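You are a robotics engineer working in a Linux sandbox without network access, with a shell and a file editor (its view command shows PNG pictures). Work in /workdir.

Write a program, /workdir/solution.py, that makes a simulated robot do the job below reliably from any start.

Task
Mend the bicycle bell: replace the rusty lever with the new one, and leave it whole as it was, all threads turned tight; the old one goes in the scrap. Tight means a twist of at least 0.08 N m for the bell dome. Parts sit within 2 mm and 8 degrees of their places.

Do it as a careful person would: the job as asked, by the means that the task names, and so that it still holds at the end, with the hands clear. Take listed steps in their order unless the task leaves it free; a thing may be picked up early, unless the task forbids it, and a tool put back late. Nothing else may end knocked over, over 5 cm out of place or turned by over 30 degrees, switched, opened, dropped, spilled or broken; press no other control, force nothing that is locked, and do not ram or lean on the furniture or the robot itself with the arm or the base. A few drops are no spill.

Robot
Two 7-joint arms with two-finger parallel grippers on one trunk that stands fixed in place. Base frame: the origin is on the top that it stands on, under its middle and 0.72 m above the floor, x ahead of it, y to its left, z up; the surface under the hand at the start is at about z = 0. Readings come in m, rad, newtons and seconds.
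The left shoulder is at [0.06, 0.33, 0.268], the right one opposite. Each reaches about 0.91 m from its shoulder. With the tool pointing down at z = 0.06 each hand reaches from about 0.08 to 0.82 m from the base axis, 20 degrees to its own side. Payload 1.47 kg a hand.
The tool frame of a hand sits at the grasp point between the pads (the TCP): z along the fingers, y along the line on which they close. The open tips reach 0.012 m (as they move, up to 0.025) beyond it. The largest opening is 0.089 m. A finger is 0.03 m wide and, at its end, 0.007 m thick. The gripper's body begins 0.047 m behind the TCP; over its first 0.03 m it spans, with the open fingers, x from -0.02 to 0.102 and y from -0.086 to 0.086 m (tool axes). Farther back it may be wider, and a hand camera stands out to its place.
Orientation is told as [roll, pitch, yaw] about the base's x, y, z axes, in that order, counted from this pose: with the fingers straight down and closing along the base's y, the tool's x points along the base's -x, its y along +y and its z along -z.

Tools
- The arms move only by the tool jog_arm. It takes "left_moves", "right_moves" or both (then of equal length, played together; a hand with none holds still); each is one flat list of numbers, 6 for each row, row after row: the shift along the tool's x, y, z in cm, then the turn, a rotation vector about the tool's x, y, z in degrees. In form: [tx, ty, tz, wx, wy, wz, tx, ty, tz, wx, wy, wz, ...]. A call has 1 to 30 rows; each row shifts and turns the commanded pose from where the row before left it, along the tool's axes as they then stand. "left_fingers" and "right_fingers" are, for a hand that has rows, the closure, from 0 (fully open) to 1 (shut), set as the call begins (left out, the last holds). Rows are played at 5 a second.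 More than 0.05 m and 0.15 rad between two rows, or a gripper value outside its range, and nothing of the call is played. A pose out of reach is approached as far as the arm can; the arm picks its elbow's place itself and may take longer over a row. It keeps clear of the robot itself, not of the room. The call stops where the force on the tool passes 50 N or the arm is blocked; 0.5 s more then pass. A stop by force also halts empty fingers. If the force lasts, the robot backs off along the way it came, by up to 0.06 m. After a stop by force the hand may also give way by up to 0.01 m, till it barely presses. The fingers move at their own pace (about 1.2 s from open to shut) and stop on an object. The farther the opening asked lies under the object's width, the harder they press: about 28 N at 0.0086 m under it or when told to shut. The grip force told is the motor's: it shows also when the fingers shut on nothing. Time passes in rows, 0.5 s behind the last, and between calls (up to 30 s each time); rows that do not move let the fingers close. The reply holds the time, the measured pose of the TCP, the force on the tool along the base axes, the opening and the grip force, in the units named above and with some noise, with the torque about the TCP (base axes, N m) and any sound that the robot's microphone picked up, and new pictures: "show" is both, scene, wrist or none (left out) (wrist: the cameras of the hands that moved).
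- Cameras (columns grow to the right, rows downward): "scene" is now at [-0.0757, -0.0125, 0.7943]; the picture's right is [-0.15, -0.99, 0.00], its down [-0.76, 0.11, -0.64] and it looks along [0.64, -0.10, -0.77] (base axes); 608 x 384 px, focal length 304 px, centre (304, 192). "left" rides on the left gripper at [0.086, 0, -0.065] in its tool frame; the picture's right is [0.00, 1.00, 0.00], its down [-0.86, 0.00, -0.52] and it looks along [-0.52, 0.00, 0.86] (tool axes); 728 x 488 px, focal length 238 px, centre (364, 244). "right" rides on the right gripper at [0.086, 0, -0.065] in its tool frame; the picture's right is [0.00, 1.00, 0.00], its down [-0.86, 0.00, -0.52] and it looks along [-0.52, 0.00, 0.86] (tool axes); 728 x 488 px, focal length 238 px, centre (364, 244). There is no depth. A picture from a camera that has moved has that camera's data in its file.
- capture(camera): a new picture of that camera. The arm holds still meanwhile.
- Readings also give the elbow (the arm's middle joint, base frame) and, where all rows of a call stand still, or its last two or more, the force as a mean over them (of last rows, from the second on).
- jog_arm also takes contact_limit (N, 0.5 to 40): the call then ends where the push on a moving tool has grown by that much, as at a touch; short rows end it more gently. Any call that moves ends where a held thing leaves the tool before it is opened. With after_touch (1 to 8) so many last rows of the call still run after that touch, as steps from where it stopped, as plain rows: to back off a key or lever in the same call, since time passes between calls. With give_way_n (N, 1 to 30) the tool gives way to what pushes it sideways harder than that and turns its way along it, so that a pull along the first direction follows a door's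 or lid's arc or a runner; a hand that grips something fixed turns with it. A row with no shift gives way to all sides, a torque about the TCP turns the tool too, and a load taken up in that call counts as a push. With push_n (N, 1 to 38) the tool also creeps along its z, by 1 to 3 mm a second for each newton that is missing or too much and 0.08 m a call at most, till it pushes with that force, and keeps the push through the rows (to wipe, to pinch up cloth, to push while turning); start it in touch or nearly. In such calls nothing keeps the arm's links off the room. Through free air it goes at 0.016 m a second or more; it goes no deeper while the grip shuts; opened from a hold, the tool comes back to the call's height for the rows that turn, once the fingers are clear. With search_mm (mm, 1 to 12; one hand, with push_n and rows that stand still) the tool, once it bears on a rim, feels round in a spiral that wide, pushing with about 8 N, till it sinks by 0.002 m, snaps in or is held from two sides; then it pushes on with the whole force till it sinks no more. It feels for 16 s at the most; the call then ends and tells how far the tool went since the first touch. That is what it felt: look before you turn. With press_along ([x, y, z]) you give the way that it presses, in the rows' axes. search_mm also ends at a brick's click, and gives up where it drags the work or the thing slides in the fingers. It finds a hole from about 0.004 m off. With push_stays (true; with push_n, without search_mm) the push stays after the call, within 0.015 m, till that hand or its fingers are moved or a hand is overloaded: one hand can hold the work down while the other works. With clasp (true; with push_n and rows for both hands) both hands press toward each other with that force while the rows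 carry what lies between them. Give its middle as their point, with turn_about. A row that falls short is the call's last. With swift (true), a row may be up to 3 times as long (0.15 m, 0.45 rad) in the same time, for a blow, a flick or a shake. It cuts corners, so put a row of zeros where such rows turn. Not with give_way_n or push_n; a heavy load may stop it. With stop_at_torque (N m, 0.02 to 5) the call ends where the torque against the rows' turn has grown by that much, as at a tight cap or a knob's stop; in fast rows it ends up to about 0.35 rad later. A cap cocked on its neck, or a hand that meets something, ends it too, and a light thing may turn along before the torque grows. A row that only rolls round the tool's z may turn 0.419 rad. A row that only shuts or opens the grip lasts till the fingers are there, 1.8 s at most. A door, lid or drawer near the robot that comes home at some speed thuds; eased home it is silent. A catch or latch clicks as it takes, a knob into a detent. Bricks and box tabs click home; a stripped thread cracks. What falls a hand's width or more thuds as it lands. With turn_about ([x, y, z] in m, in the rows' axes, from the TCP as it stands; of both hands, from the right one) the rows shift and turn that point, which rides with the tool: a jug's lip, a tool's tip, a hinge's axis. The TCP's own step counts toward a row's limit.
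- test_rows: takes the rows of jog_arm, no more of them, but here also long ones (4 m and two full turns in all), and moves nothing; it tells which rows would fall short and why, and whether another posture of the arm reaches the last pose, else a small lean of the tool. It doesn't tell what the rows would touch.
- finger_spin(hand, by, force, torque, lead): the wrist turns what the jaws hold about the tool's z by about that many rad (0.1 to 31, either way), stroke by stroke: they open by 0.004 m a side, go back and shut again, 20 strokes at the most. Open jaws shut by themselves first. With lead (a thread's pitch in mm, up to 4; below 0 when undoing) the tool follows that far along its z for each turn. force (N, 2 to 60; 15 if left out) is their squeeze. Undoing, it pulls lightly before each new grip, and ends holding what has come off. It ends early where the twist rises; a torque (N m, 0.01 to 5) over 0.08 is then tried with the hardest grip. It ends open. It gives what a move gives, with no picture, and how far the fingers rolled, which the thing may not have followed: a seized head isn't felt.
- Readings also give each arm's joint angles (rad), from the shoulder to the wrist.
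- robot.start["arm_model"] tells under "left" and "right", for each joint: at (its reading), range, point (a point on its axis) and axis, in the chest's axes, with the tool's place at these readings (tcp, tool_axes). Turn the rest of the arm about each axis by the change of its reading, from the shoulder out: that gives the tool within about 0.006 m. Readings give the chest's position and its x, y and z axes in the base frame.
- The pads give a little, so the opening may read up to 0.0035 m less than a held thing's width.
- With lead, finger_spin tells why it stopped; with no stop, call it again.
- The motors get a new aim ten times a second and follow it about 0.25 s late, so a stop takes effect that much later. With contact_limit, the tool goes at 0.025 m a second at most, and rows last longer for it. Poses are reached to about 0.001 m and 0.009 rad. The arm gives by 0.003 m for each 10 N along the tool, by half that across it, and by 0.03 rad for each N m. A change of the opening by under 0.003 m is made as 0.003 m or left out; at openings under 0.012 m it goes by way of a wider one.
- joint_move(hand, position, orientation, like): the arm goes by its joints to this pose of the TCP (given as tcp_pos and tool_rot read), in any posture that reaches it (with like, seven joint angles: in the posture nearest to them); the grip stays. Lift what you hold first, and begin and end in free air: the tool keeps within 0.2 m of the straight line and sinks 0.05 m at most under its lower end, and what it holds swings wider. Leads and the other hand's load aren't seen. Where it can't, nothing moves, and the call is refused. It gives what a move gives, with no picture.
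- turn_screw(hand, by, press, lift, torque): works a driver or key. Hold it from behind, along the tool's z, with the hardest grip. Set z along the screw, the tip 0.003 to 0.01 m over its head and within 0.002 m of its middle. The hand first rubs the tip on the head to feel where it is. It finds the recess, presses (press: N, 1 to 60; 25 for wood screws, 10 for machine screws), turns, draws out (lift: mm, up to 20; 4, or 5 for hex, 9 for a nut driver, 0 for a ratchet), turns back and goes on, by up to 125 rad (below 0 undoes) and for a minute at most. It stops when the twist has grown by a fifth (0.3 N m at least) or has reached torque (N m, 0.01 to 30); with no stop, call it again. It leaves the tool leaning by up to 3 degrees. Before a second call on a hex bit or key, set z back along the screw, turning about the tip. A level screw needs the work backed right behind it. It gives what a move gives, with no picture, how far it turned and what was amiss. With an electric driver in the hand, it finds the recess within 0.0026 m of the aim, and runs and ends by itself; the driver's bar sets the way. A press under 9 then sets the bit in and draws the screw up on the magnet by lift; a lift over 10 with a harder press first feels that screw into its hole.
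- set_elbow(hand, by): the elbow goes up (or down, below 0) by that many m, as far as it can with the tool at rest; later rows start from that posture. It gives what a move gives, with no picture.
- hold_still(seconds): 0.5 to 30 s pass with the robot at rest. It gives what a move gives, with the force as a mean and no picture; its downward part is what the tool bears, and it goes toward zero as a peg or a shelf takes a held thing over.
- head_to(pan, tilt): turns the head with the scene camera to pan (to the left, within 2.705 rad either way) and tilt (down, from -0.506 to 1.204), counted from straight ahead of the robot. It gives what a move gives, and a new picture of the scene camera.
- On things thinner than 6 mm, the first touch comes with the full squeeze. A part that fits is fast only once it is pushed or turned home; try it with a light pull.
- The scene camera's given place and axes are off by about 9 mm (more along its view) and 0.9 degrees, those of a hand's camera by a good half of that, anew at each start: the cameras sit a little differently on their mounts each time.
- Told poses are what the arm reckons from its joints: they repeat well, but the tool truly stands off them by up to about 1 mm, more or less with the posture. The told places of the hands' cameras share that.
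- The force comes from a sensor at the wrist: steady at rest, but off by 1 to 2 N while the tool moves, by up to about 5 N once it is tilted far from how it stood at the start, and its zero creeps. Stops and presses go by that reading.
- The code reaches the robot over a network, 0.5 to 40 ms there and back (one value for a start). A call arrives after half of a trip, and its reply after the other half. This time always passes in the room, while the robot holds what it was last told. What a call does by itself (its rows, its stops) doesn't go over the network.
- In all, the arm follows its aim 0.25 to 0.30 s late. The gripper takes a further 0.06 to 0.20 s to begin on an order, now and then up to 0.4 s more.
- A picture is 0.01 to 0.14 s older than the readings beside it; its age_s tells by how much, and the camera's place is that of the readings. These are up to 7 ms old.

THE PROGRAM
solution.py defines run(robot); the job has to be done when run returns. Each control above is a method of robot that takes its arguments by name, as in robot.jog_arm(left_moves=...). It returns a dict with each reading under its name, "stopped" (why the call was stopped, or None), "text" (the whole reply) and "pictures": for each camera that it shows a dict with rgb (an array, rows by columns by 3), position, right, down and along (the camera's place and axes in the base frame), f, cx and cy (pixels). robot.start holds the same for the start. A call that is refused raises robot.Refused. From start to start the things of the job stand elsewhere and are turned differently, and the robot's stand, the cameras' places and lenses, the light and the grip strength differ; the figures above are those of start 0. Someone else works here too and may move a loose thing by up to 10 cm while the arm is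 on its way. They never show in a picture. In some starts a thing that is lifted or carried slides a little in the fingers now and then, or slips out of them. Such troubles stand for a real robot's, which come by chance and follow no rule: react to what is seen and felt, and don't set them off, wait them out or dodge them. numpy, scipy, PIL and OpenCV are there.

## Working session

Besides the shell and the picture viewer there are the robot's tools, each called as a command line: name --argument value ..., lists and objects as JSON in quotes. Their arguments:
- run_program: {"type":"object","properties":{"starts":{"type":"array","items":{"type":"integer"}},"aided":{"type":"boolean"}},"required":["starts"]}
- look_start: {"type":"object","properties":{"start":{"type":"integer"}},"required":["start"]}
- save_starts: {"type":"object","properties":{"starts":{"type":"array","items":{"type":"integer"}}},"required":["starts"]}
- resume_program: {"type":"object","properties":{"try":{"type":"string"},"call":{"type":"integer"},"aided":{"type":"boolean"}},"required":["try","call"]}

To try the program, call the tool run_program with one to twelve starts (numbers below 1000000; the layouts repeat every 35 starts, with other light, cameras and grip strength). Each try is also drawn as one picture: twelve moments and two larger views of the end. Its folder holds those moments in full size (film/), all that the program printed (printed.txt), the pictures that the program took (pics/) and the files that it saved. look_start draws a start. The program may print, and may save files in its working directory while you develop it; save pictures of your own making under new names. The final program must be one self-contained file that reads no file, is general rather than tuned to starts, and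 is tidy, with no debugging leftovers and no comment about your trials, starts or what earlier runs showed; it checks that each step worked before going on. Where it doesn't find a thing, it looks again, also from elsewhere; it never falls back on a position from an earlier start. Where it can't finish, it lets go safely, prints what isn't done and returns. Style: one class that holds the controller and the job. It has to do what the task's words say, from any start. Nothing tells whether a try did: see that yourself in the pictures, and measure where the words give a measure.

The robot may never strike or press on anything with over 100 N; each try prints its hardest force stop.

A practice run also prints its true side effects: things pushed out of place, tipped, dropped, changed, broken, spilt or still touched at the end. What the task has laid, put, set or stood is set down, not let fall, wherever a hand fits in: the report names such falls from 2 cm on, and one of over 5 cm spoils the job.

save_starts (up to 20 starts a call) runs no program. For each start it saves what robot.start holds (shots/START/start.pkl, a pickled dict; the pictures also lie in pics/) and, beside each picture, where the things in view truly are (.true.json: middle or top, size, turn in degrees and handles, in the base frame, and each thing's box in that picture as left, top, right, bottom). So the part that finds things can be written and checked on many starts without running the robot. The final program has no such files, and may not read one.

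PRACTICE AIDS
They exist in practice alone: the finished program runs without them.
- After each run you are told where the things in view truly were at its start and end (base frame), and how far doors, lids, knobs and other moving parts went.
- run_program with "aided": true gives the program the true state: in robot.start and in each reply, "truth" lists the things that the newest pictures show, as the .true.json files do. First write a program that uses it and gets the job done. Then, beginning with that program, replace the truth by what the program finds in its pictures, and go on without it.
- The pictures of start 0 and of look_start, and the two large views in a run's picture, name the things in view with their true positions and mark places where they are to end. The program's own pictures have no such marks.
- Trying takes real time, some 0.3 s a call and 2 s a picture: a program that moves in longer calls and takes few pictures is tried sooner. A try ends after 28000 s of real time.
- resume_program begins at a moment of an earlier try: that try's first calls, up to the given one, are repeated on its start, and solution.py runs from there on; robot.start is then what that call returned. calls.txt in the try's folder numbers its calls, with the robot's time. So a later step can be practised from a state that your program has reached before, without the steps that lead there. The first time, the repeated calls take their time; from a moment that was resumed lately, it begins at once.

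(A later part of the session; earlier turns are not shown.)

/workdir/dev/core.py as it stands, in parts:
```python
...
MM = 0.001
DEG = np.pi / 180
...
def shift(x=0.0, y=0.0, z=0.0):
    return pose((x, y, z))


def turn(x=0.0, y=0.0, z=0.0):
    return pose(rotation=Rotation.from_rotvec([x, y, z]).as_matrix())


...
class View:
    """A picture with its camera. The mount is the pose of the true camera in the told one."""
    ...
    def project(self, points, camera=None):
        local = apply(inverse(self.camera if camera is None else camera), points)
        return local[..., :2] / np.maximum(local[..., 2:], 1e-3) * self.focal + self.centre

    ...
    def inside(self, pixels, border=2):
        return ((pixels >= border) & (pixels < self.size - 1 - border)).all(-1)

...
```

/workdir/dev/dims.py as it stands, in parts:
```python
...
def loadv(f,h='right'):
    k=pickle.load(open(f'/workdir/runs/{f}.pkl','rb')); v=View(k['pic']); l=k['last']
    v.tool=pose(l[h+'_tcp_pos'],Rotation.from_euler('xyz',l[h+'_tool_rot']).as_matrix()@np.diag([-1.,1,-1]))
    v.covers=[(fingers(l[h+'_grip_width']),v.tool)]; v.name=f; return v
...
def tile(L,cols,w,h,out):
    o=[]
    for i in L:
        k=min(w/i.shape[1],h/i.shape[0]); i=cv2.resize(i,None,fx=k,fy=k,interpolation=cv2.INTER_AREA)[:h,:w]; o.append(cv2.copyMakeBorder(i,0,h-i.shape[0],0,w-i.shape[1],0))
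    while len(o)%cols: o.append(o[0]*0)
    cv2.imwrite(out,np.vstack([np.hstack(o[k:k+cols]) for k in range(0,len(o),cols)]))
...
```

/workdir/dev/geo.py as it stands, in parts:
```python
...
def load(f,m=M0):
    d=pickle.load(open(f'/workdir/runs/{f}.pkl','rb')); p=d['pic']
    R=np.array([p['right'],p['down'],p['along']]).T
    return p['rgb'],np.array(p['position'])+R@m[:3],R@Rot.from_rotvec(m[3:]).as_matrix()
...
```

```bash
cd /workdir; python3 - <<'E'
import json,pickle,numpy as np
for s in range(35):
    T={}
    for c in ('scene','left','right'):
        for t in json.load(open(f'shots/{s}/pics/000_{c}.true.json'))['things']: T[t['name']]=t
    d=pickle.load(open(f'shots/{s}/start.pkl','rb'))
    def g(n):
        t=T.get(n)
        return '-' if t is None else '(%.3f,%.3f)%4d'%(*t.get('centre',t.get('top'))[:2],t['yaw'])
    print(s,'dome',g('bell dome'),'new',g('new lever'),'scr',g('scrap'),'leaf',g('leaflet'),'L',np.round(d['left_tcp_pos'],2),'R',np.round(d['right_tcp_pos'],2),d['head pan, tilt'])
print(json.dumps(json.load(open('shots/0/pics/000_scene.true.json')))[:2500])
print(d.keys()); print(d['arm_model'])
E
cat dev/e1.py; python3 -c "
import pickle;print({k:round(float(v),2) for k,v in pickle.load(open('/workdir/dev/dims.pkl','rb')).items()})"
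```

```text
0 dome (0.550,-0.070)   0 new (0.392,-0.171) 112 scr - leaf (0.628,0.165)   5 L [0.38 0.1  0.38] R [ 0.38 -0.27  0.32] [-0.148, 0.873]
1 dome (0.280,-0.300) -90 new (0.214,-0.209)-155 scr (0.290,-0.560) -90 leaf (0.560,-0.322) -75 L [ 0.39 -0.06  0.34] R [ 0.39 -0.51  0.31] [-0.654, 1.033]
2 dome (0.509,0.269)  45 new (0.538,0.091) -49 scr - leaf (0.365,0.476)  58 L [0.33 0.44 0.39] R [0.46 0.01 0.35] [0.215, 0.867]
3 dome (0.280,-0.300) -90 new (0.344,-0.133) -54 scr (0.290,-0.560) -90 leaf (0.573,-0.303) -82 L [ 0.46 -0.    0.29] R [ 0.19 -0.71  0.38] [-0.55, 1.009]
4 dome (0.280,-0.300) -90 new (0.282,-0.171) -70 scr (0.290,-0.560) -90 leaf (0.515,-0.215) -92 L [ 0.38 -0.08  0.32] R [ 0.41 -0.52  0.37] [-0.963, 1.126]
5 dome (0.550,-0.070)   0 new (0.559,-0.186) 148 scr - leaf (0.626,0.211) -14 L [0.38 0.09 0.37] R [ 0.4  -0.23  0.29] [-0.066, 0.829]
6 dome (0.509,0.269)  45 new (0.632,0.147) -18 scr (0.686,0.460)  45 leaf (0.368,0.444)  55 L [0.4 0.5 0.3] R [ 0.55 -0.33  0.3 ] [0.705, 0.948]
7 dome (0.550,-0.070)   0 new (0.587,-0.165)   2 scr - leaf (0.644,0.253)   8 L [0.38 0.08 0.33] R [ 0.34 -0.2   0.38] [-0.222, 0.84]
8 dome (0.280,-0.300) -90 new (0.185,-0.336) 172 scr (0.290,-0.560) -90 leaf (0.529,-0.359) -88 L [ 0.46 -0.    0.32] R [ 0.39 -0.54  0.38] [-0.81, 0.871]
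9 dome (0.280,-0.300) -90 new (0.156,-0.311)-177 scr (0.290,-0.560) -90 leaf (0.475,-0.264) -95 L [ 0.46 -0.03  0.26] R [ 0.4  -0.43  0.29] [-0.663, 1.019]
10 dome (0.550,-0.070)   0 new (0.522,0.028) -62 scr - leaf (0.638,0.235)  -7 L [0.38 0.08 0.35] R [ 0.42 -0.28  0.37] [0.201, 0.726]
11 dome (0.280,-0.300) -90 new (0.165,-0.176)  25 scr (0.290,-0.560) -90 leaf (0.548,-0.291) -91 L [ 0.51 -0.01  0.32] R [ 0.35 -0.53  0.36] [-0.929, 1.047]
12 dome (0.550,-0.070)   0 new (0.379,0.000)  48 scr - leaf (0.640,0.242)  -4 L [0.38 0.1  0.31] R [ 0.38 -0.26  0.34] [0.054, 0.908]
13 dome (0.280,-0.300) -90 new (0.363,-0.376) 114 scr (0.290,-0.560) -90 leaf (0.600,-0.359) -85 L [ 0.46 -0.02  0.32] R [ 0.41 -0.49  0.28] [-0.726, 0.993]
14 dome (0.280,-0.300) -90 new (0.110,-0.175) 134 scr (0.290,-0.560) -90 leaf (0.539,-0.274) -75 L [ 0.46 -0.08  0.3 ] R [ 0.44 -0.47  0.28] [-1.171, 1.197]
15 dome (0.280,-0.300) -90 new (0.248,-0.213)  -7 scr (0.290,-0.560) -90 leaf (0.583,-0.386)-103 L [ 0.39 -0.05  0.3 ] R [ 0.39 -0.51  0.36] [-0.628, 1.108]
16 dome (0.550,-0.070)   0 new (0.299,0.052)-108 scr - leaf (0.652,0.216) -10 L [0.37 0.12 0.31] R [ 0.36 -0.16  0.34] [-0.028, 0.918]
17 dome (0.550,-0.070)   0 new (0.600,-0.180)  43 scr - leaf (0.626,0.248)  -2 L [0.44 0.14 0.28] R [ 0.42 -0.28  0.36] [-0.195, 0.819]
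18 dome (0.550,-0.070)   0 new (0.675,-0.181)-119 scr - leaf (0.674,0.148)   3 L [0.39 0.07 0.38] R [ 0.37 -0.28  0.34] [-0.065, 0.806]
19 dome (0.550,-0.070)   0 new (0.457,-0.208)-174 scr (0.567,-0.191) 118 leaf (0.690,0.130) -13 L [0.38 0.11 0.36] R [ 0.4  -0.24  0.28] [-0.077, 0.895]
20 dome (0.280,-0.300) -90 new (0.178,-0.225)  97 scr (0.290,-0.560) -90 leaf (0.537,-0.409) -96 L [ 0.32 -0.03  0.39] R [ 0.37 -0.53  0.39] [-0.899, 1.033]
21 dome (0.280,-0.300) -90 new (0.263,-0.188) -55 scr (0.290,-0.560) -90 leaf (0.487,-0.327) -93 L [ 0.39 -0.04  0.29] R [ 0.38 -0.52  0.31] [-1.07, 1.101]
22 dome (0.550,-0.070)   0 new (0.443,-0.161) -71 scr - leaf (0.641,0.157)  -2 L [0.38 0.11 0.36] R [ 0.34 -0.2   0.34] [-0.286, 0.901]
23 dome (0.550,-0.070)   0 new (0.399,0.014)   9 scr - leaf (0.585,0.235) -13 L [0.37 0.12 0.3 ] R [ 0.41 -0.22  0.29] [-0.075, 0.878]
24 dome (0.280,-0.300) -90 new (0.210,-0.127) -32 scr (0.290,-0.560) -90 leaf (0.540,-0.296)-107 L [ 0.46 -0.01  0.29] R [ 0.38 -0.5   0.35] [-0.602, 1.026]
25 dome (0.280,-0.300) -90 new (0.256,-0.154)  54 scr (0.290,-0.560) -90 leaf (0.531,-0.312)-111 L [ 0.39 -0.    0.38] R [ 0.35 -0.52  0.38] [-0.716, 0.866]
26 dome (0.450,-0.070)   0 new (0.588,0.032) 127 scr (0.710,-0.060)   0 leaf (0.574,0.243)  -9 L [0.37 0.13 0.33] R [ 0.41 -0.22  0.28] [0.035, 0.88]
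27 dome (0.438,0.127)  45 new (0.551,-0.063) 119 scr - leaf (0.212,0.237)  43 L [0.36 0.3  0.38] R [ 0.55 -0.33  0.36] [0.237, 1.0]
28 dome (0.550,-0.070)   0 new (0.528,0.041)  -2 scr - leaf (0.644,0.225)   2 L [0.38 0.08 0.37] R [ 0.39 -0.25  0.32] [-0.3, 0.658]
29 dome (0.280,-0.300) -90 new (0.155,-0.147)  87 scr (0.290,-0.560) -90 leaf (0.559,-0.380)-105 L [ 0.46 -0.03  0.32] R [ 0.36 -0.5   0.33] [-0.876, 1.175]
30 dome (0.280,-0.300) -90 new (0.367,-0.168) 162 scr (0.290,-0.560) -90 leaf (0.558,-0.267) -76 L [ 0.32 -0.04  0.39] R [ 0.38 -0.49  0.3 ] [-0.578, 0.895]
31 dome (0.550,-0.070)   0 new (0.404,-0.084)  21 scr - leaf (0.685,0.211)  -9 L [0.37 0.14 0.35] R [ 0.35 -0.18  0.34] [-0.054, 0.878]
32 dome (0.550,-0.070)   0 new (0.500,-0.234)  48 scr - leaf (0.670,0.236)  13 L [0.39 0.06 0.29] R [ 0.35 -0.18  0.36] [-0.206, 0.815]
33 dome (0.280,-0.300) -90 new (0.188,-0.251) -21 scr (0.290,-0.560) -90 leaf (0.501,-0.275) -97 L [ 0.46 -0.03  0.31] R [ 0.38 -0.52  0.33] [-0.906, 1.051]
34 dome (0.280,-0.300) -90 new (0.155,-0.200)   6 scr (0.290,-0.560) -90 leaf (0.466,-0.206) -98 L [ 0.46 -0.02  0.31] R [ 0.37 -0.54  0.34] [-0.6, 1.066]
{"time_s": 0.0, "things": [{"name": "new lever", "centre": [0.392, -0.171, 0.007], "size": [0.038, 0.049, 0.014], "yaw": 112.0, "tilt": 0, "foot_top_z": [0.0, 0.014], "box": [332, 226, 339, 244]}, {"name": "bell dome", "centre": [0.55, -0.07, 0.084], "size": [0.058, 0.058, 0.026], "yaw": 0.0, "tilt": 0, "foot_top_z": [0.071, 0.097], "box": [286, 176, 304, 193]}, {"name": "rusty lever", "centre": [0.544, -0.098, 0.073], "size": [0.038, 0.049, 0.014], "yaw": 0.0, "tilt": 0, "foot_top_z": [0.066, 0.08], "box": [303, 186, 312, 190]}, {"name": "bikebell scrap", "top": [0.81, -0.06, 0.004], "size": [0.104, 0.094], "yaw": 0.0}, {"name":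 "leaflet", "centre": [0.628, 0.165, 0.133], "size": [0.42, 0.193, 0.265], "yaw": 5.0, "tilt": 0, "foot_top_z": [0.0, 0.265], "box": [184, 143, 261, 247]}]}
dict_keys(['stopped', 'text', 'time', 'left_tcp_pos', 'left_tool_rot', 'left_ft_force', 'left_ft_torque', 'left_grip_width', 'left_gripper_force', 'left_joint angles', 'left_elbow', 'right_tcp_pos', 'right_tool_rot', 'right_ft_force', 'right_ft_torque', 'right_grip_width', 'right_gripper_force', 'right_joint angles', 'right_elbow', 'chest position', 'chest axes', 'head pan, tilt', 'pictures', 'arm_model'])
{'left': {'at': [0.59079, 0.18082, 0.13404, 1.58109, -0.02566, 1.3809, -2.41344], 'range': [[-3.05433, 3.05433], [-2.02458, 2.05949], [-3.05433, 3.05433], [-0.05236, 3.15905], [-3.05433, 3.05433], [-1.65806, 3.10669], [-3.05433, 3.05433]], 'point': [[0.06, 0.33, 0.0], [0.06, 0.33, 0.0], [0.1038, 0.3007, 0.2883], [0.1424, 0.2663, 0.2789], [0.4058, 0.0344, 0.2905], [0.4058, 0.0344, 0.2905], [0.4626, -0.0161, 0.1935]], 'axis': [[0.0, 0.0, -1.0], [0.557, 0.8305, 0.0], [-0.1493, 0.1002, -0.9837], [0.6612, 0.7498, -0.024], [-0.7336, 0.653, 0.1884], [0.665, 0.7468, 0.0011], [-0.001, -0.0006, 1.0]], 'slides': [False, False, False, False, False, False, False], 'tcp': [0.4628, -0.016, 0.0437], 'tool_axes': [[-1.0, -0.0007, -0.001], [-0.0007, 1.0, 0.0006], [0.001, 0.0006, -1.0]]}, 'right': {'at': [-0.9636, -0.38293, 0.2995, 2.08427, 0.11135, 1.42524, 2.44049], 'range': [[-3.05433, 3.05433], [-2.02458, 2.05949], [-3.05433, 3.05433], [-0.05236, 3.15905], [-3.05433, 3.05433], [-1.65806, 3.10669], [-3.05433, 3.05433]], 'point': [[0.06, -0.33, 0.0], [0.06, -0.33, 0.0], [-0.0024, -0.2401, 0.2718], [0.0368, -0.2695, 0.2906], [0.3099, -0.4886, 0.3172], [0.3099, -0.4886, 0.3172], [0.368, -0.5377, 0.2202]], 'axis': [[0.0, 0.0, 1.0], [0.8213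, 0.5705, 0.0], [-0.2131, 0.3068, 0.9276], [0.6286, 0.7699, -0.1102], [0.7562, -0.6381, -0.1448], [0.6449, 0.7643, -0.0003], [-0.0001, -0.0004, -1.0]], 'slides': [False, False, False, False, False, False, False], 'tcp': [0.368, -0.5377, 0.0704], 'tool_axes': [[-1.0, -0.0002, 0.0001], [-0.0002, 1.0, -0.0004], [-0.0001, -0.0004, -1.0]]}}
LOG=open('log.txt','w',buffering=1)
def brief(b,tag):
    l=b.last;h=b.h
    print(tag,l[h+'_tcp_pos'],np.round(np.degrees(l[h+'_tool_rot'])),np.round(l[h+'_joint angles'],2),l[h+'_elbow'],[x[48:] for x in l['text'].split('\n') if 'reach' in x],l['stopped'],file=LOG)
def test(b,tag,p,R):
    rv=Rot.from_matrix(b.R.T@R).as_rotvec()
    r=b.r.test_rows(**{b.h+'_moves':[float(x) for x in np.r_[b.R.T@(np.array(p)-b.p)*100,np.degrees(rv)]]})
    print(tag,{k:v for k,v in r.items() if not k.startswith(('left','right','chest','head','time','truth','pic'))},file=LOG)
def jm(b,tag,p,yaw,like=None):
    try:
        k={'like':like} if like else {}
        b.last=b.r.joint_move(hand=b.h,position=p,orientation=[0,0,yaw],**k); b.sync(); brief(b,tag)
    except b.r.Refused as e: print(tag,'refused',e,file=LOG)
def run(robot):
    b=B(robot); l=B(robot,'left'); D=np.radians
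    l.go([0.46,-0.03,0.36]); l.go([0.3,0.3,0.36]); brief(l,'left away')
    b.go([0.4,-0.43,0.33]); b.go([0.3,-0.3,0.33]); brief(b,'over')
    jm(b,'jm',[0.28,-0.3,0.25],D(90),[0.13,-0.9,0,2.7,0,1.3,1.7])
    b.go([0.28,-0.3,0.14]); brief(b,'down')
    for y in (40,20,100,159,210,260,310,340,250,159):
        b.go(b.p,down(D(y))); brief(b,f'yaw{y}'); b.snap(f'y{y}')
    b.go([0.237,-0.2835,0.14]); brief(b,'lev hi')
    b.go([0.237,-0.2835,0.105]); brief(b,'lev')
    test(b,'t',[0.237,-0.2835,0.094],b.R)
    test(b,'t2',[0.156,-0.311,0.03],b.R)
    b.go([0.237,-0.2835,0.14]); b.go([0.27,-0.13,0.14]); brief(b,'park hi'); b.go([0.27,-0.13,0.03]); brief(b,'park')
    b.go([0.27,-0.13,0.14]); b.go([0.28,-0.3,0.14]); brief(b,'back'); b.go([0.29,-0.56,0.14]); brief(b,'tray')
    b.go([0.15,-0.7,0.35]); brief(b,'away')
    jm(l,'ljm',[0.25,-0.1,0.3],D(110),[1.15,0.2,0,1.6,0,1.4,0])
    l.go([0.28,-0.3,0.14]); brief(l,'l bell')
    l.go([0.2,-0.28,0.14],down(D(72))); brief(l,'l mid')
    l.go([0.165,-0.30,0.14]); brief(l,'l lever hi'); l.snap('llev')
    l.go([0.165,-0.30,0.05]); brief(l,'l lever'); l.snap('llev2'); l.snap('scene','scene')
    l.grip(0.02); l.go([0.160,-0.297,0.05]); brief(l,'l lever')
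{'px0': -67.51, 'px1': 67.98, 'pw': 33.8, 'pz': 5.8, 'b0': -63.22, 'b1': -48.76, 'b2': 48.72, 'b3': 63.86, 'bw': 16.64, 'bz': 53.78, 'barz': 38.69, 'barr': 11.1, 'barx': -81.64, 'gr': 14.94, 'g0': 64.06, 'g1': 150.4, 'dr': 27.91, 'dz0': 67.04, 'dz': 66.0, 'tw': 9.93, 'tl': 41.73, 'ta': -115.1, 'R': 28.94, 'dome0': 71.3, 's1': 9.94, 'r2': 27.5, 's2': 13.85, 'r3': 22.0, 's3': 20.49, 'r4': 12.0, 's4': 24.82, 's5': 25.2, 'lp': 19.23, 'gx': 15.2, 'gy': -3.07, 'hub': 5.12, 'hubz': 5.8, 'hole': 2.16, 'aw': 3.46, 'az': 2.37, 'p0': 18.48, 'p1': 35.37, 'pwid': 3.17, 'ph': 14.0, 'sa': 138.01, 'sl': 21.59, 'sw0': 2.87, 'sw1': 4.57, 'sbar': 21.8, 'sbw': 4.97, 'sz0': 13.75, 'sz1': 16.57, 'boss': 5.65, 'bossz': 17.39, 'wx': 16.09, 'wr': 5.59, 'wz0': 16.85, 'wz1': 18.41, 'pin': 4.86, 'G': 10.78, 'gz0': 5.9, 'gz1': 8.39, 'gh': 4.45, 'ghz': 11.85, 'la': -111.69, 'mx': 3.5, 'my': 2.48, 'mz': -0.7, 'rx': 0.55, 'ry': 0.3, 'rz': 0.26, 'X': 551.3, 'Y': -69.6, 'A': 0.11, 'LX': 384.07, 'LY': -176.96, 'LA': 0.49, 'SX': 471.2, 'SY': -279.4, 'SA': 0.12, 'GX': 412.72, 'GY': -280.29, 'DX': 549.0, 'DY': -200.0}
```

View /workdir/view/scenes0.png

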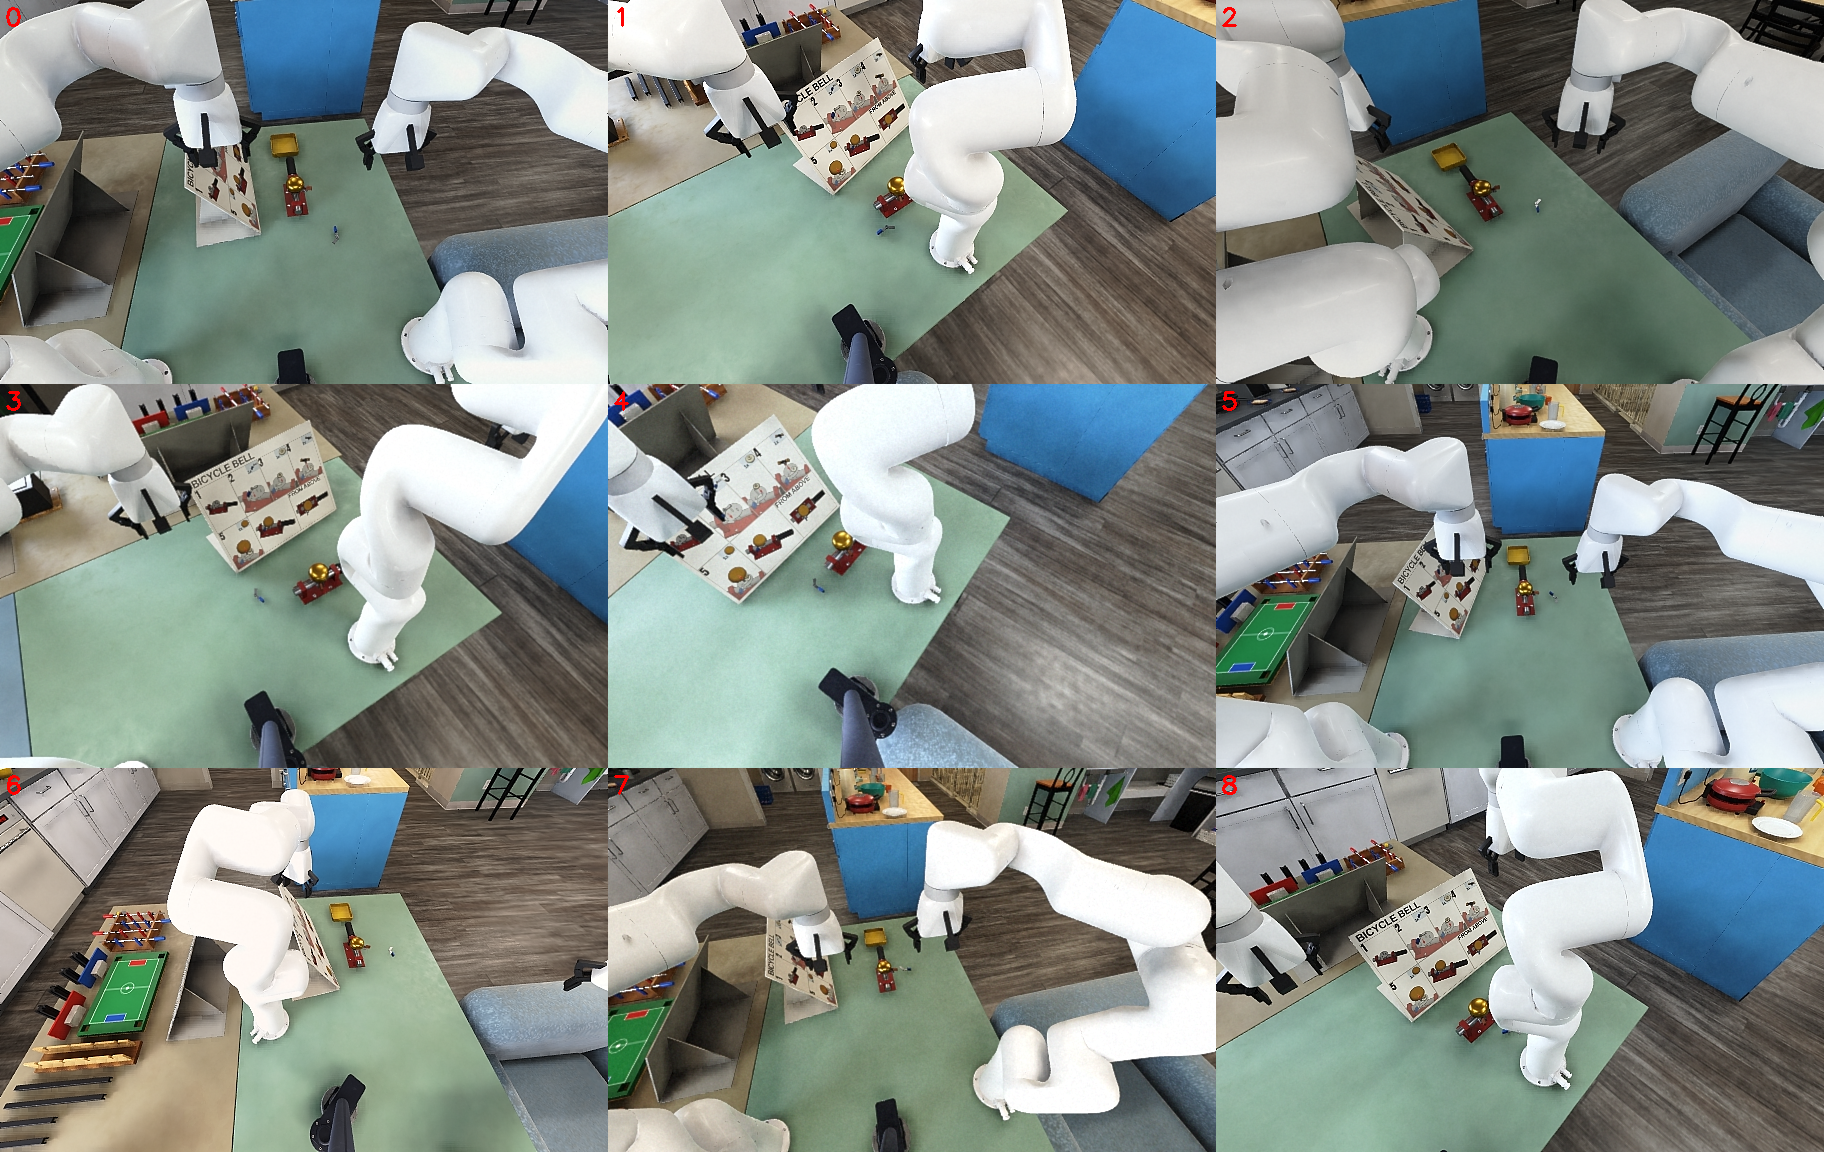

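```bash
cd /workdir; cat runs/013_start9/log.txt | cut -c1-220; python3 - <<'E'
import sys; sys.path.insert(0,'dev')
from core import *
import pickle,json
for s in range(35):
    d=pickle.load(open(f'shots/{s}/start.pkl','rb')); o=[]
    T={}
    for c in ('scene','left','right'):
        for t in json.load(open(f'shots/{s}/pics/000_{c}.true.json'))['things']: T[t['name']]=t
    for c in('scene','left','right'):
        v=View(d['pictures'][c]); g=np.mgrid[.15:.8:.02,-.35:.3:.02].reshape(2,-1).T; P=np.c_[g,np.zeros(len(g))]
        uv=v.project(P); uv=uv[v.inside(uv)].astype(int); px=v.rgb[uv[:,1],uv[:,0]]; m=px[:,1]>px[:,0]+6
        o.append(str(np.median(px[m],0).astype(int)))
    print(s,*o,d['chest position'],T['new lever']['centre'][2],T['leaflet']['size'],T['bell dome']['foot_top_z'])
E
```

```text
left away [0.2995, 0.3001, 0.3595] [-0.  0.  0.] [ 0.45 -0.82 -0.19  2.31 -0.14  1.64 -2.83] [-0.0972, 0.4161, 0.506] [] None
over [0.3, -0.2999, 0.3295] [ 0. -0.  0.] [-0.84 -1.04  0.52  2.38  0.45  1.72  2.66] [-0.0729, -0.1409, 0.4559] [] None
jm [0.2803, -0.2997, 0.2492] [ 0. -0. 90.] [ 0.1  -0.94  0.02  2.7   0.02  1.38  1.68] [-0.1439, -0.3499, 0.4838] [] None
down [0.2797, -0.3011, 0.1406] [ 0.  0. 90.] [ 0.09 -0.86  0.04  2.97  0.04  1.03  1.67] [-0.126, -0.345, 0.5] [] None
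yaw40 [0.2799, -0.3006, 0.1403] [-0.  0. 40.] [-0.09 -0.87  0.24  2.97  0.21  1.04  2.41] [-0.13, -0.301, 0.495] [] None
yaw20 [0.2802, -0.3006, 0.1411] [-0.  0. 20.] [-0.16 -0.89  0.33  2.96  0.29  1.06  2.7 ] [-0.131, -0.2809, 0.491] [] None
yaw100 [0.28, -0.3007, 0.1405] [  0.   0. 100.] [ 0.12 -0.86  0.01  2.98  0.01  1.02  1.52] [-0.1261, -0.352, 0.4999] [] None
yaw159 [0.2798, -0.3009, 0.1414] [ -0.  -0. 159.] [ 0.35 -0.88 -0.24  2.97 -0.21  1.04  0.67] [-0.117, -0.4079, 0.494] [] None
yaw210 [0.2798, -0.3006, 0.1406] [  -0.   -0. -150.] [ 0.54 -0.92 -0.44  2.96 -0.39  1.09 -0.08] [-0.104, -0.4539, 0.4829] [] None
yaw260 [0.2798, -0.3004, 0.1406] [   0.    0. -100.] [ 0.71 -1.   -0.61  2.95 -0.56  1.16 -0.8 ] [-0.089, -0.499, 0.4622] [] None
yaw310 [0.2801, -0.3006, 0.1406] [  0.  -0. -50.] [ 0.88 -1.11 -0.76  2.93 -0.7   1.27 -1.54] [-0.0681, -0.5421, 0.432] [] None
yaw340 [0.2802, -0.3007, 0.1404] [  0.   0. -20.] [ 0.98 -1.19 -0.84  2.91 -0.78  1.35 -1.99] [-0.0522, -0.5661, 0.41] [] None
yaw250 [0.2795, -0.3007, 0.1404] [  -0.   -0. -110.] [ 0.67 -0.97 -0.57  2.95 -0.51  1.14 -0.66] [-0.093, -0.4872, 0.4689] [] None
yaw159 [0.2795, -0.3003, 0.1406] [  0.  -0. 159.] [ 0.35 -0.87 -0.23  2.97 -0.2   1.04  0.67] [-0.115, -0.4058, 0.4959] [] None
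lev hi [0.2365, -0.2835, 0.1405] [  0.   0. 159.] [ 0.38 -1.12 -0.13  3.07 -0.14  1.19  0.74] [-0.1611, -0.4269, 0.4418] [] None
lev [0.236, -0.2842, 0.1058] [  0.  -0. 159.] [ 0.38 -1.06 -0.17  3.15 -0.18  1.05  0.74] [-0.1499, -0.4229, 0.457] [] None
t {'stopped': None, 'text': 'every row is in reach', 'every row is in reach': ''}
t2 {'stopped': None, 'text': 'right hand would fall short: row 1 (row 1: joint 2, 4 at its end (1 is at the shoulder); short by 0.076 m and 0.0 rad; no clear posture reaches the last pose from here)'}
park hi [0.2692, -0.13, 0.1396] [  0.   0. 159.] [ 0.64 -0.51  0.13  2.78  0.08  0.87  1.07] [-0.0226, -0.383, 0.549] [] None
park [0.2695, -0.1311, 0.0305] [  0.  -0. 159.] [ 0.6  -0.13  0.18  2.89  0.06  0.39  1.09] [0.0652, -0.316, 0.5649] [] None
back [0.2799, -0.3001, 0.1412] [ -0.  -0. 159.] [ 0.34 -0.87 -0.23  2.97 -0.2   1.04  0.66] [-0.1168, -0.405, 0.4949] [] None
tray [0.2887, -0.5607, 0.1412] [  0.   0. 159.] [ 0.08 -0.55 -0.86  2.65 -0.52  0.94 -0.01] [-0.0611, -0.3789, 0.536] [] None
away [0.1488, -0.7002, 0.3512] [  0.   0. 159.] [-0.06 -0.67 -0.9   1.99 -0.51  1.6  -0.48] [-0.098, -0.3619, 0.5179] [] None
ljm [0.2499, -0.1003, 0.2997] [ -0.  -0. 110.] [ 1.09 -0.03  0.07  1.87 -0.    1.31 -0.06] [0.0769, 0.29, 0.5619] [] None
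l bell [0.2792, -0.3003, 0.1416] [ -0.  -0. 110.] [ 1.23  0.78  0.02  1.15 -0.02  1.21  0.02] [0.142, 0.1001, 0.438] [] None
l mid [0.2007, -0.2793, 0.1414] [ 0.  0. 72.] [ 1.22  0.61  0.17  1.45 -0.11  1.09 -0.48] [0.1249, 0.129, 0.4779] [] None
l lever hi [0.1748, -0.2936, 0.1415] [-0.  0. 72.] [ 1.26  0.65  0.18  1.4  -0.12  1.11 -0.43] [0.118, 0.12, 0.4711] [' arm can: row 2 (row 2: the arm would meet the other arm; short by 0.013 m and 0.0 rad)'] None
l lever [0.1747, -0.2937, 0.1345] [-0.  0. 72.] [ 1.26  0.65  0.18  1.4  -0.12  1.09 -0.43] [0.118, 0.1189, 0.469] [" arm can: row 1 (row 1: the arm would meet the robot's body; short by 0.023 m and 0.0 rad)"] None
l lever [0.174, -0.2941, 0.1313] [-0.  0. 72.] [ 1.26  0.66  0.18  1.4  -0.12  1.09 -0.43] [0.1181, 0.117, 0.4681] [' arm can: row 1 (row 1: the arm would meet the other arm; short by 0.026 m and 0.0 rad)'] None
0 [110 134 118] [151 180 163] [162 191 171] [-0.0001, 0.0001, 0.2682] 0.007 [0.42, 0.193, 0.265] [0.071, 0.097]
1 [149 181 163] [215 245 235] [166 195 179] [0.0001, 0.0, 0.2683] 0.007 [0.42, 0.193, 0.265] [0.071, 0.097]
2 [ 89 111  96] [148 183 170] [158 193 179] [-0.0, -0.0001, 0.2681] 0.007 [0.42, 0.193, 0.265] [0.071, 0.097]
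3 [151 184 161] [222 252 236] [185 213 198] [0.0001, -0.0001, 0.2679] 0.007 [0.42, 0.193, 0.265] [0.071, 0.097]
4 [176 212 200] [190 213 201] [191 223 212] [0.0, -0.0001, 0.2681] 0.007 [0.42, 0.193, 0.265] [0.071, 0.097]
5 [114 143 129] [149 182 166] [195 230 210] [0.0001, -0.0001, 0.268] 0.007 [0.42, 0.193, 0.265] [0.071, 0.097]
6 [155 178 154] [178 203 184] [205 229 210] [0.0001, -0.0001, 0.268] 0.007 [0.42, 0.193, 0.265] [0.071, 0.097]
7 [122 142 115] [189 204 168] [182 212 181] [0.0, 0.0002, 0.2679] 0.007 [0.42, 0.193, 0.265] [0.071, 0.097]
8 [138 172 154] [203 237 220] [183 211 195] [0.0, -0.0001, 0.2681] 0.007 [0.42, 0.193, 0.265] [0.071, 0.097]
9 [134 162 144] [194 223 213] [220 232 221] [0.0002, 0.0, 0.2678] 0.007 [0.42, 0.193, 0.265] [0.071, 0.097]
10 [139 163 134] [142 165 141] [170 200 176] [-0.0001, -0.0003, 0.268] 0.007 [0.42, 0.193, 0.265] [0.071, 0.097]
11 [176 216 199] [207 240 224] [197 223 211] [0.0002, -0.0, 0.2681] 0.007 [0.42, 0.193, 0.265] [0.071, 0.097]
12 [117 144 126] [168 194 171] [161 183 162] [0.0001, 0.0001, 0.2681] 0.007 [0.42, 0.193, 0.265] [0.071, 0.097]
13 [141 170 149] [182 206 189] [188 210 198] [-0.0003, 0.0001, 0.2681] 0.007 [0.42, 0.193, 0.265] [0.071, 0.097]
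14 [167 192 177] [205 235 227] [204 221 208] [-0.0001, -0.0001, 0.268] 0.007 [0.42, 0.193, 0.265] [0.071, 0.097]
15 [152 185 164] [214 237 223] [219 244 226] [0.0001, 0.0001, 0.2678] 0.007 [0.42, 0.193, 0.265] [0.071, 0.097]
16 [119 141 118] [180 205 174] [196 219 196] [0.0, 0.0001, 0.268] 0.007 [0.42, 0.193, 0.265] [0.071, 0.097]
17 [130 157 137] [181 210 196] [179 210 195] [-0.0, -0.0, 0.2679] 0.007 [0.42, 0.193, 0.265] [0.071, 0.097]
18 [115 141 120] [182 214 189] [167 197 173] [-0.0001, -0.0001, 0.2679] 0.007 [0.42, 0.193, 0.265] [0.071, 0.097]
19 [129 146 123] [177 205 188] [184 211 191] [0.0001, 0.0, 0.268] 0.007 [0.42, 0.193, 0.265] [0.071, 0.097]
20 [154 185 170] [157 182 173] [201 229 219] [0.0001, 0.0001, 0.2677] 0.007 [0.42, 0.193, 0.265] [0.071, 0.097]
21 [167 196 167] [192 211 186] [173 200 178] [0.0, -0.0, 0.268] 0.007 [0.42, 0.193, 0.265] [0.071, 0.097]
22 [114 142 127] [183 219 201] [162 192 173] [0.0001, 0.0001, 0.268] 0.007 [0.42, 0.193, 0.265] [0.071, 0.097]
23 [115 135 114] [199 227 206] [195 221 197] [0.0001, 0.0, 0.2679] 0.007 [0.42, 0.193, 0.265] [0.071, 0.097]
24 [147 178 156] [225 248 231] [183 207 196] [0.0, -0.0001, 0.2681] 0.007 [0.42, 0.193, 0.265] [0.071, 0.097]
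25 [134 172 164] [175 206 196] [191 226 224] [-0.0001, -0.0002, 0.2678] 0.007 [0.42, 0.193, 0.265] [0.071, 0.097]
26 [113 139 125] [166 195 177] [167 190 166] [-0.0001, 0.0001, 0.2682] 0.007 [0.42, 0.193, 0.265] [0.071, 0.097]
27 [134 163 138] [188 212 179] [189 209 176] [-0.0002, 0.0001, 0.2681] 0.007 [0.42, 0.193, 0.265] [0.071, 0.097]
28 [121 152 135] [236 255 253] [181 211 187] [-0.0001, -0.0001, 0.268] 0.007 [0.42, 0.193, 0.265] [0.071, 0.097]
29 [155 185 167] [210 235 221] [191 215 197] [-0.0002, -0.0, 0.268] 0.007 [0.42, 0.193, 0.265] [0.071, 0.097]
30 [151 189 165] [215 246 237] [226 250 234] [-0.0001, 0.0001, 0.2681] 0.007 [0.42, 0.193, 0.265] [0.071, 0.097]
31 [121 149 141] [176 202 185] [198 223 195] [-0.0, -0.0, 0.2681] 0.007 [0.42, 0.193, 0.265] [0.071, 0.097]
32 [107 130 114] [178 212 198] [187 226 203] [-0.0001, 0.0001, 0.2679] 0.007 [0.42, 0.193, 0.265] [0.071, 0.097]
33 [158 197 184] [233 255 246] [204 238 225] [-0.0, 0.0001, 0.268] 0.007 [0.42, 0.193, 0.265] [0.071, 0.097]
34 [157 196 183] [203 228 221] [155 185 161] [-0.0, -0.0, 0.268] 0.007 [0.42, 0.193, 0.265] [0.071, 0.097]
```

```bash
cd /workdir; python3 - <<'E'
import sys; sys.path.insert(0,'dev')
from dims import *
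D=pickle.load(open('dev/dims.pkl','rb'))
m=shift(D['mx']*MM,D['my']*MM,D['mz']*MM)@turn(D['rx']*DEG,D['ry']*DEG,D['rz']*DEG)
L=[]
for f in ['009_start0/e0','009_start0/e2','009_start0/e4','008_start0/in2','009_start0/lev_grip','009_start0/gear_lift']:
    v=loadv(f); v.camera=v.told@m
    c=v.project(np.array([.5513,-.0796,.066])).astype(int)
    im=v.rgb[max(c[1]-70,0):c[1]+70,max(c[0]-105,0):c[0]+105,::-1].astype('uint8'); L.append(cv2.resize(im,None,fx=3,fy=3,interpolation=cv2.INTER_CUBIC))
tile(L,3,630,420,'view/a.png')
E
```

```text
(no output)
```

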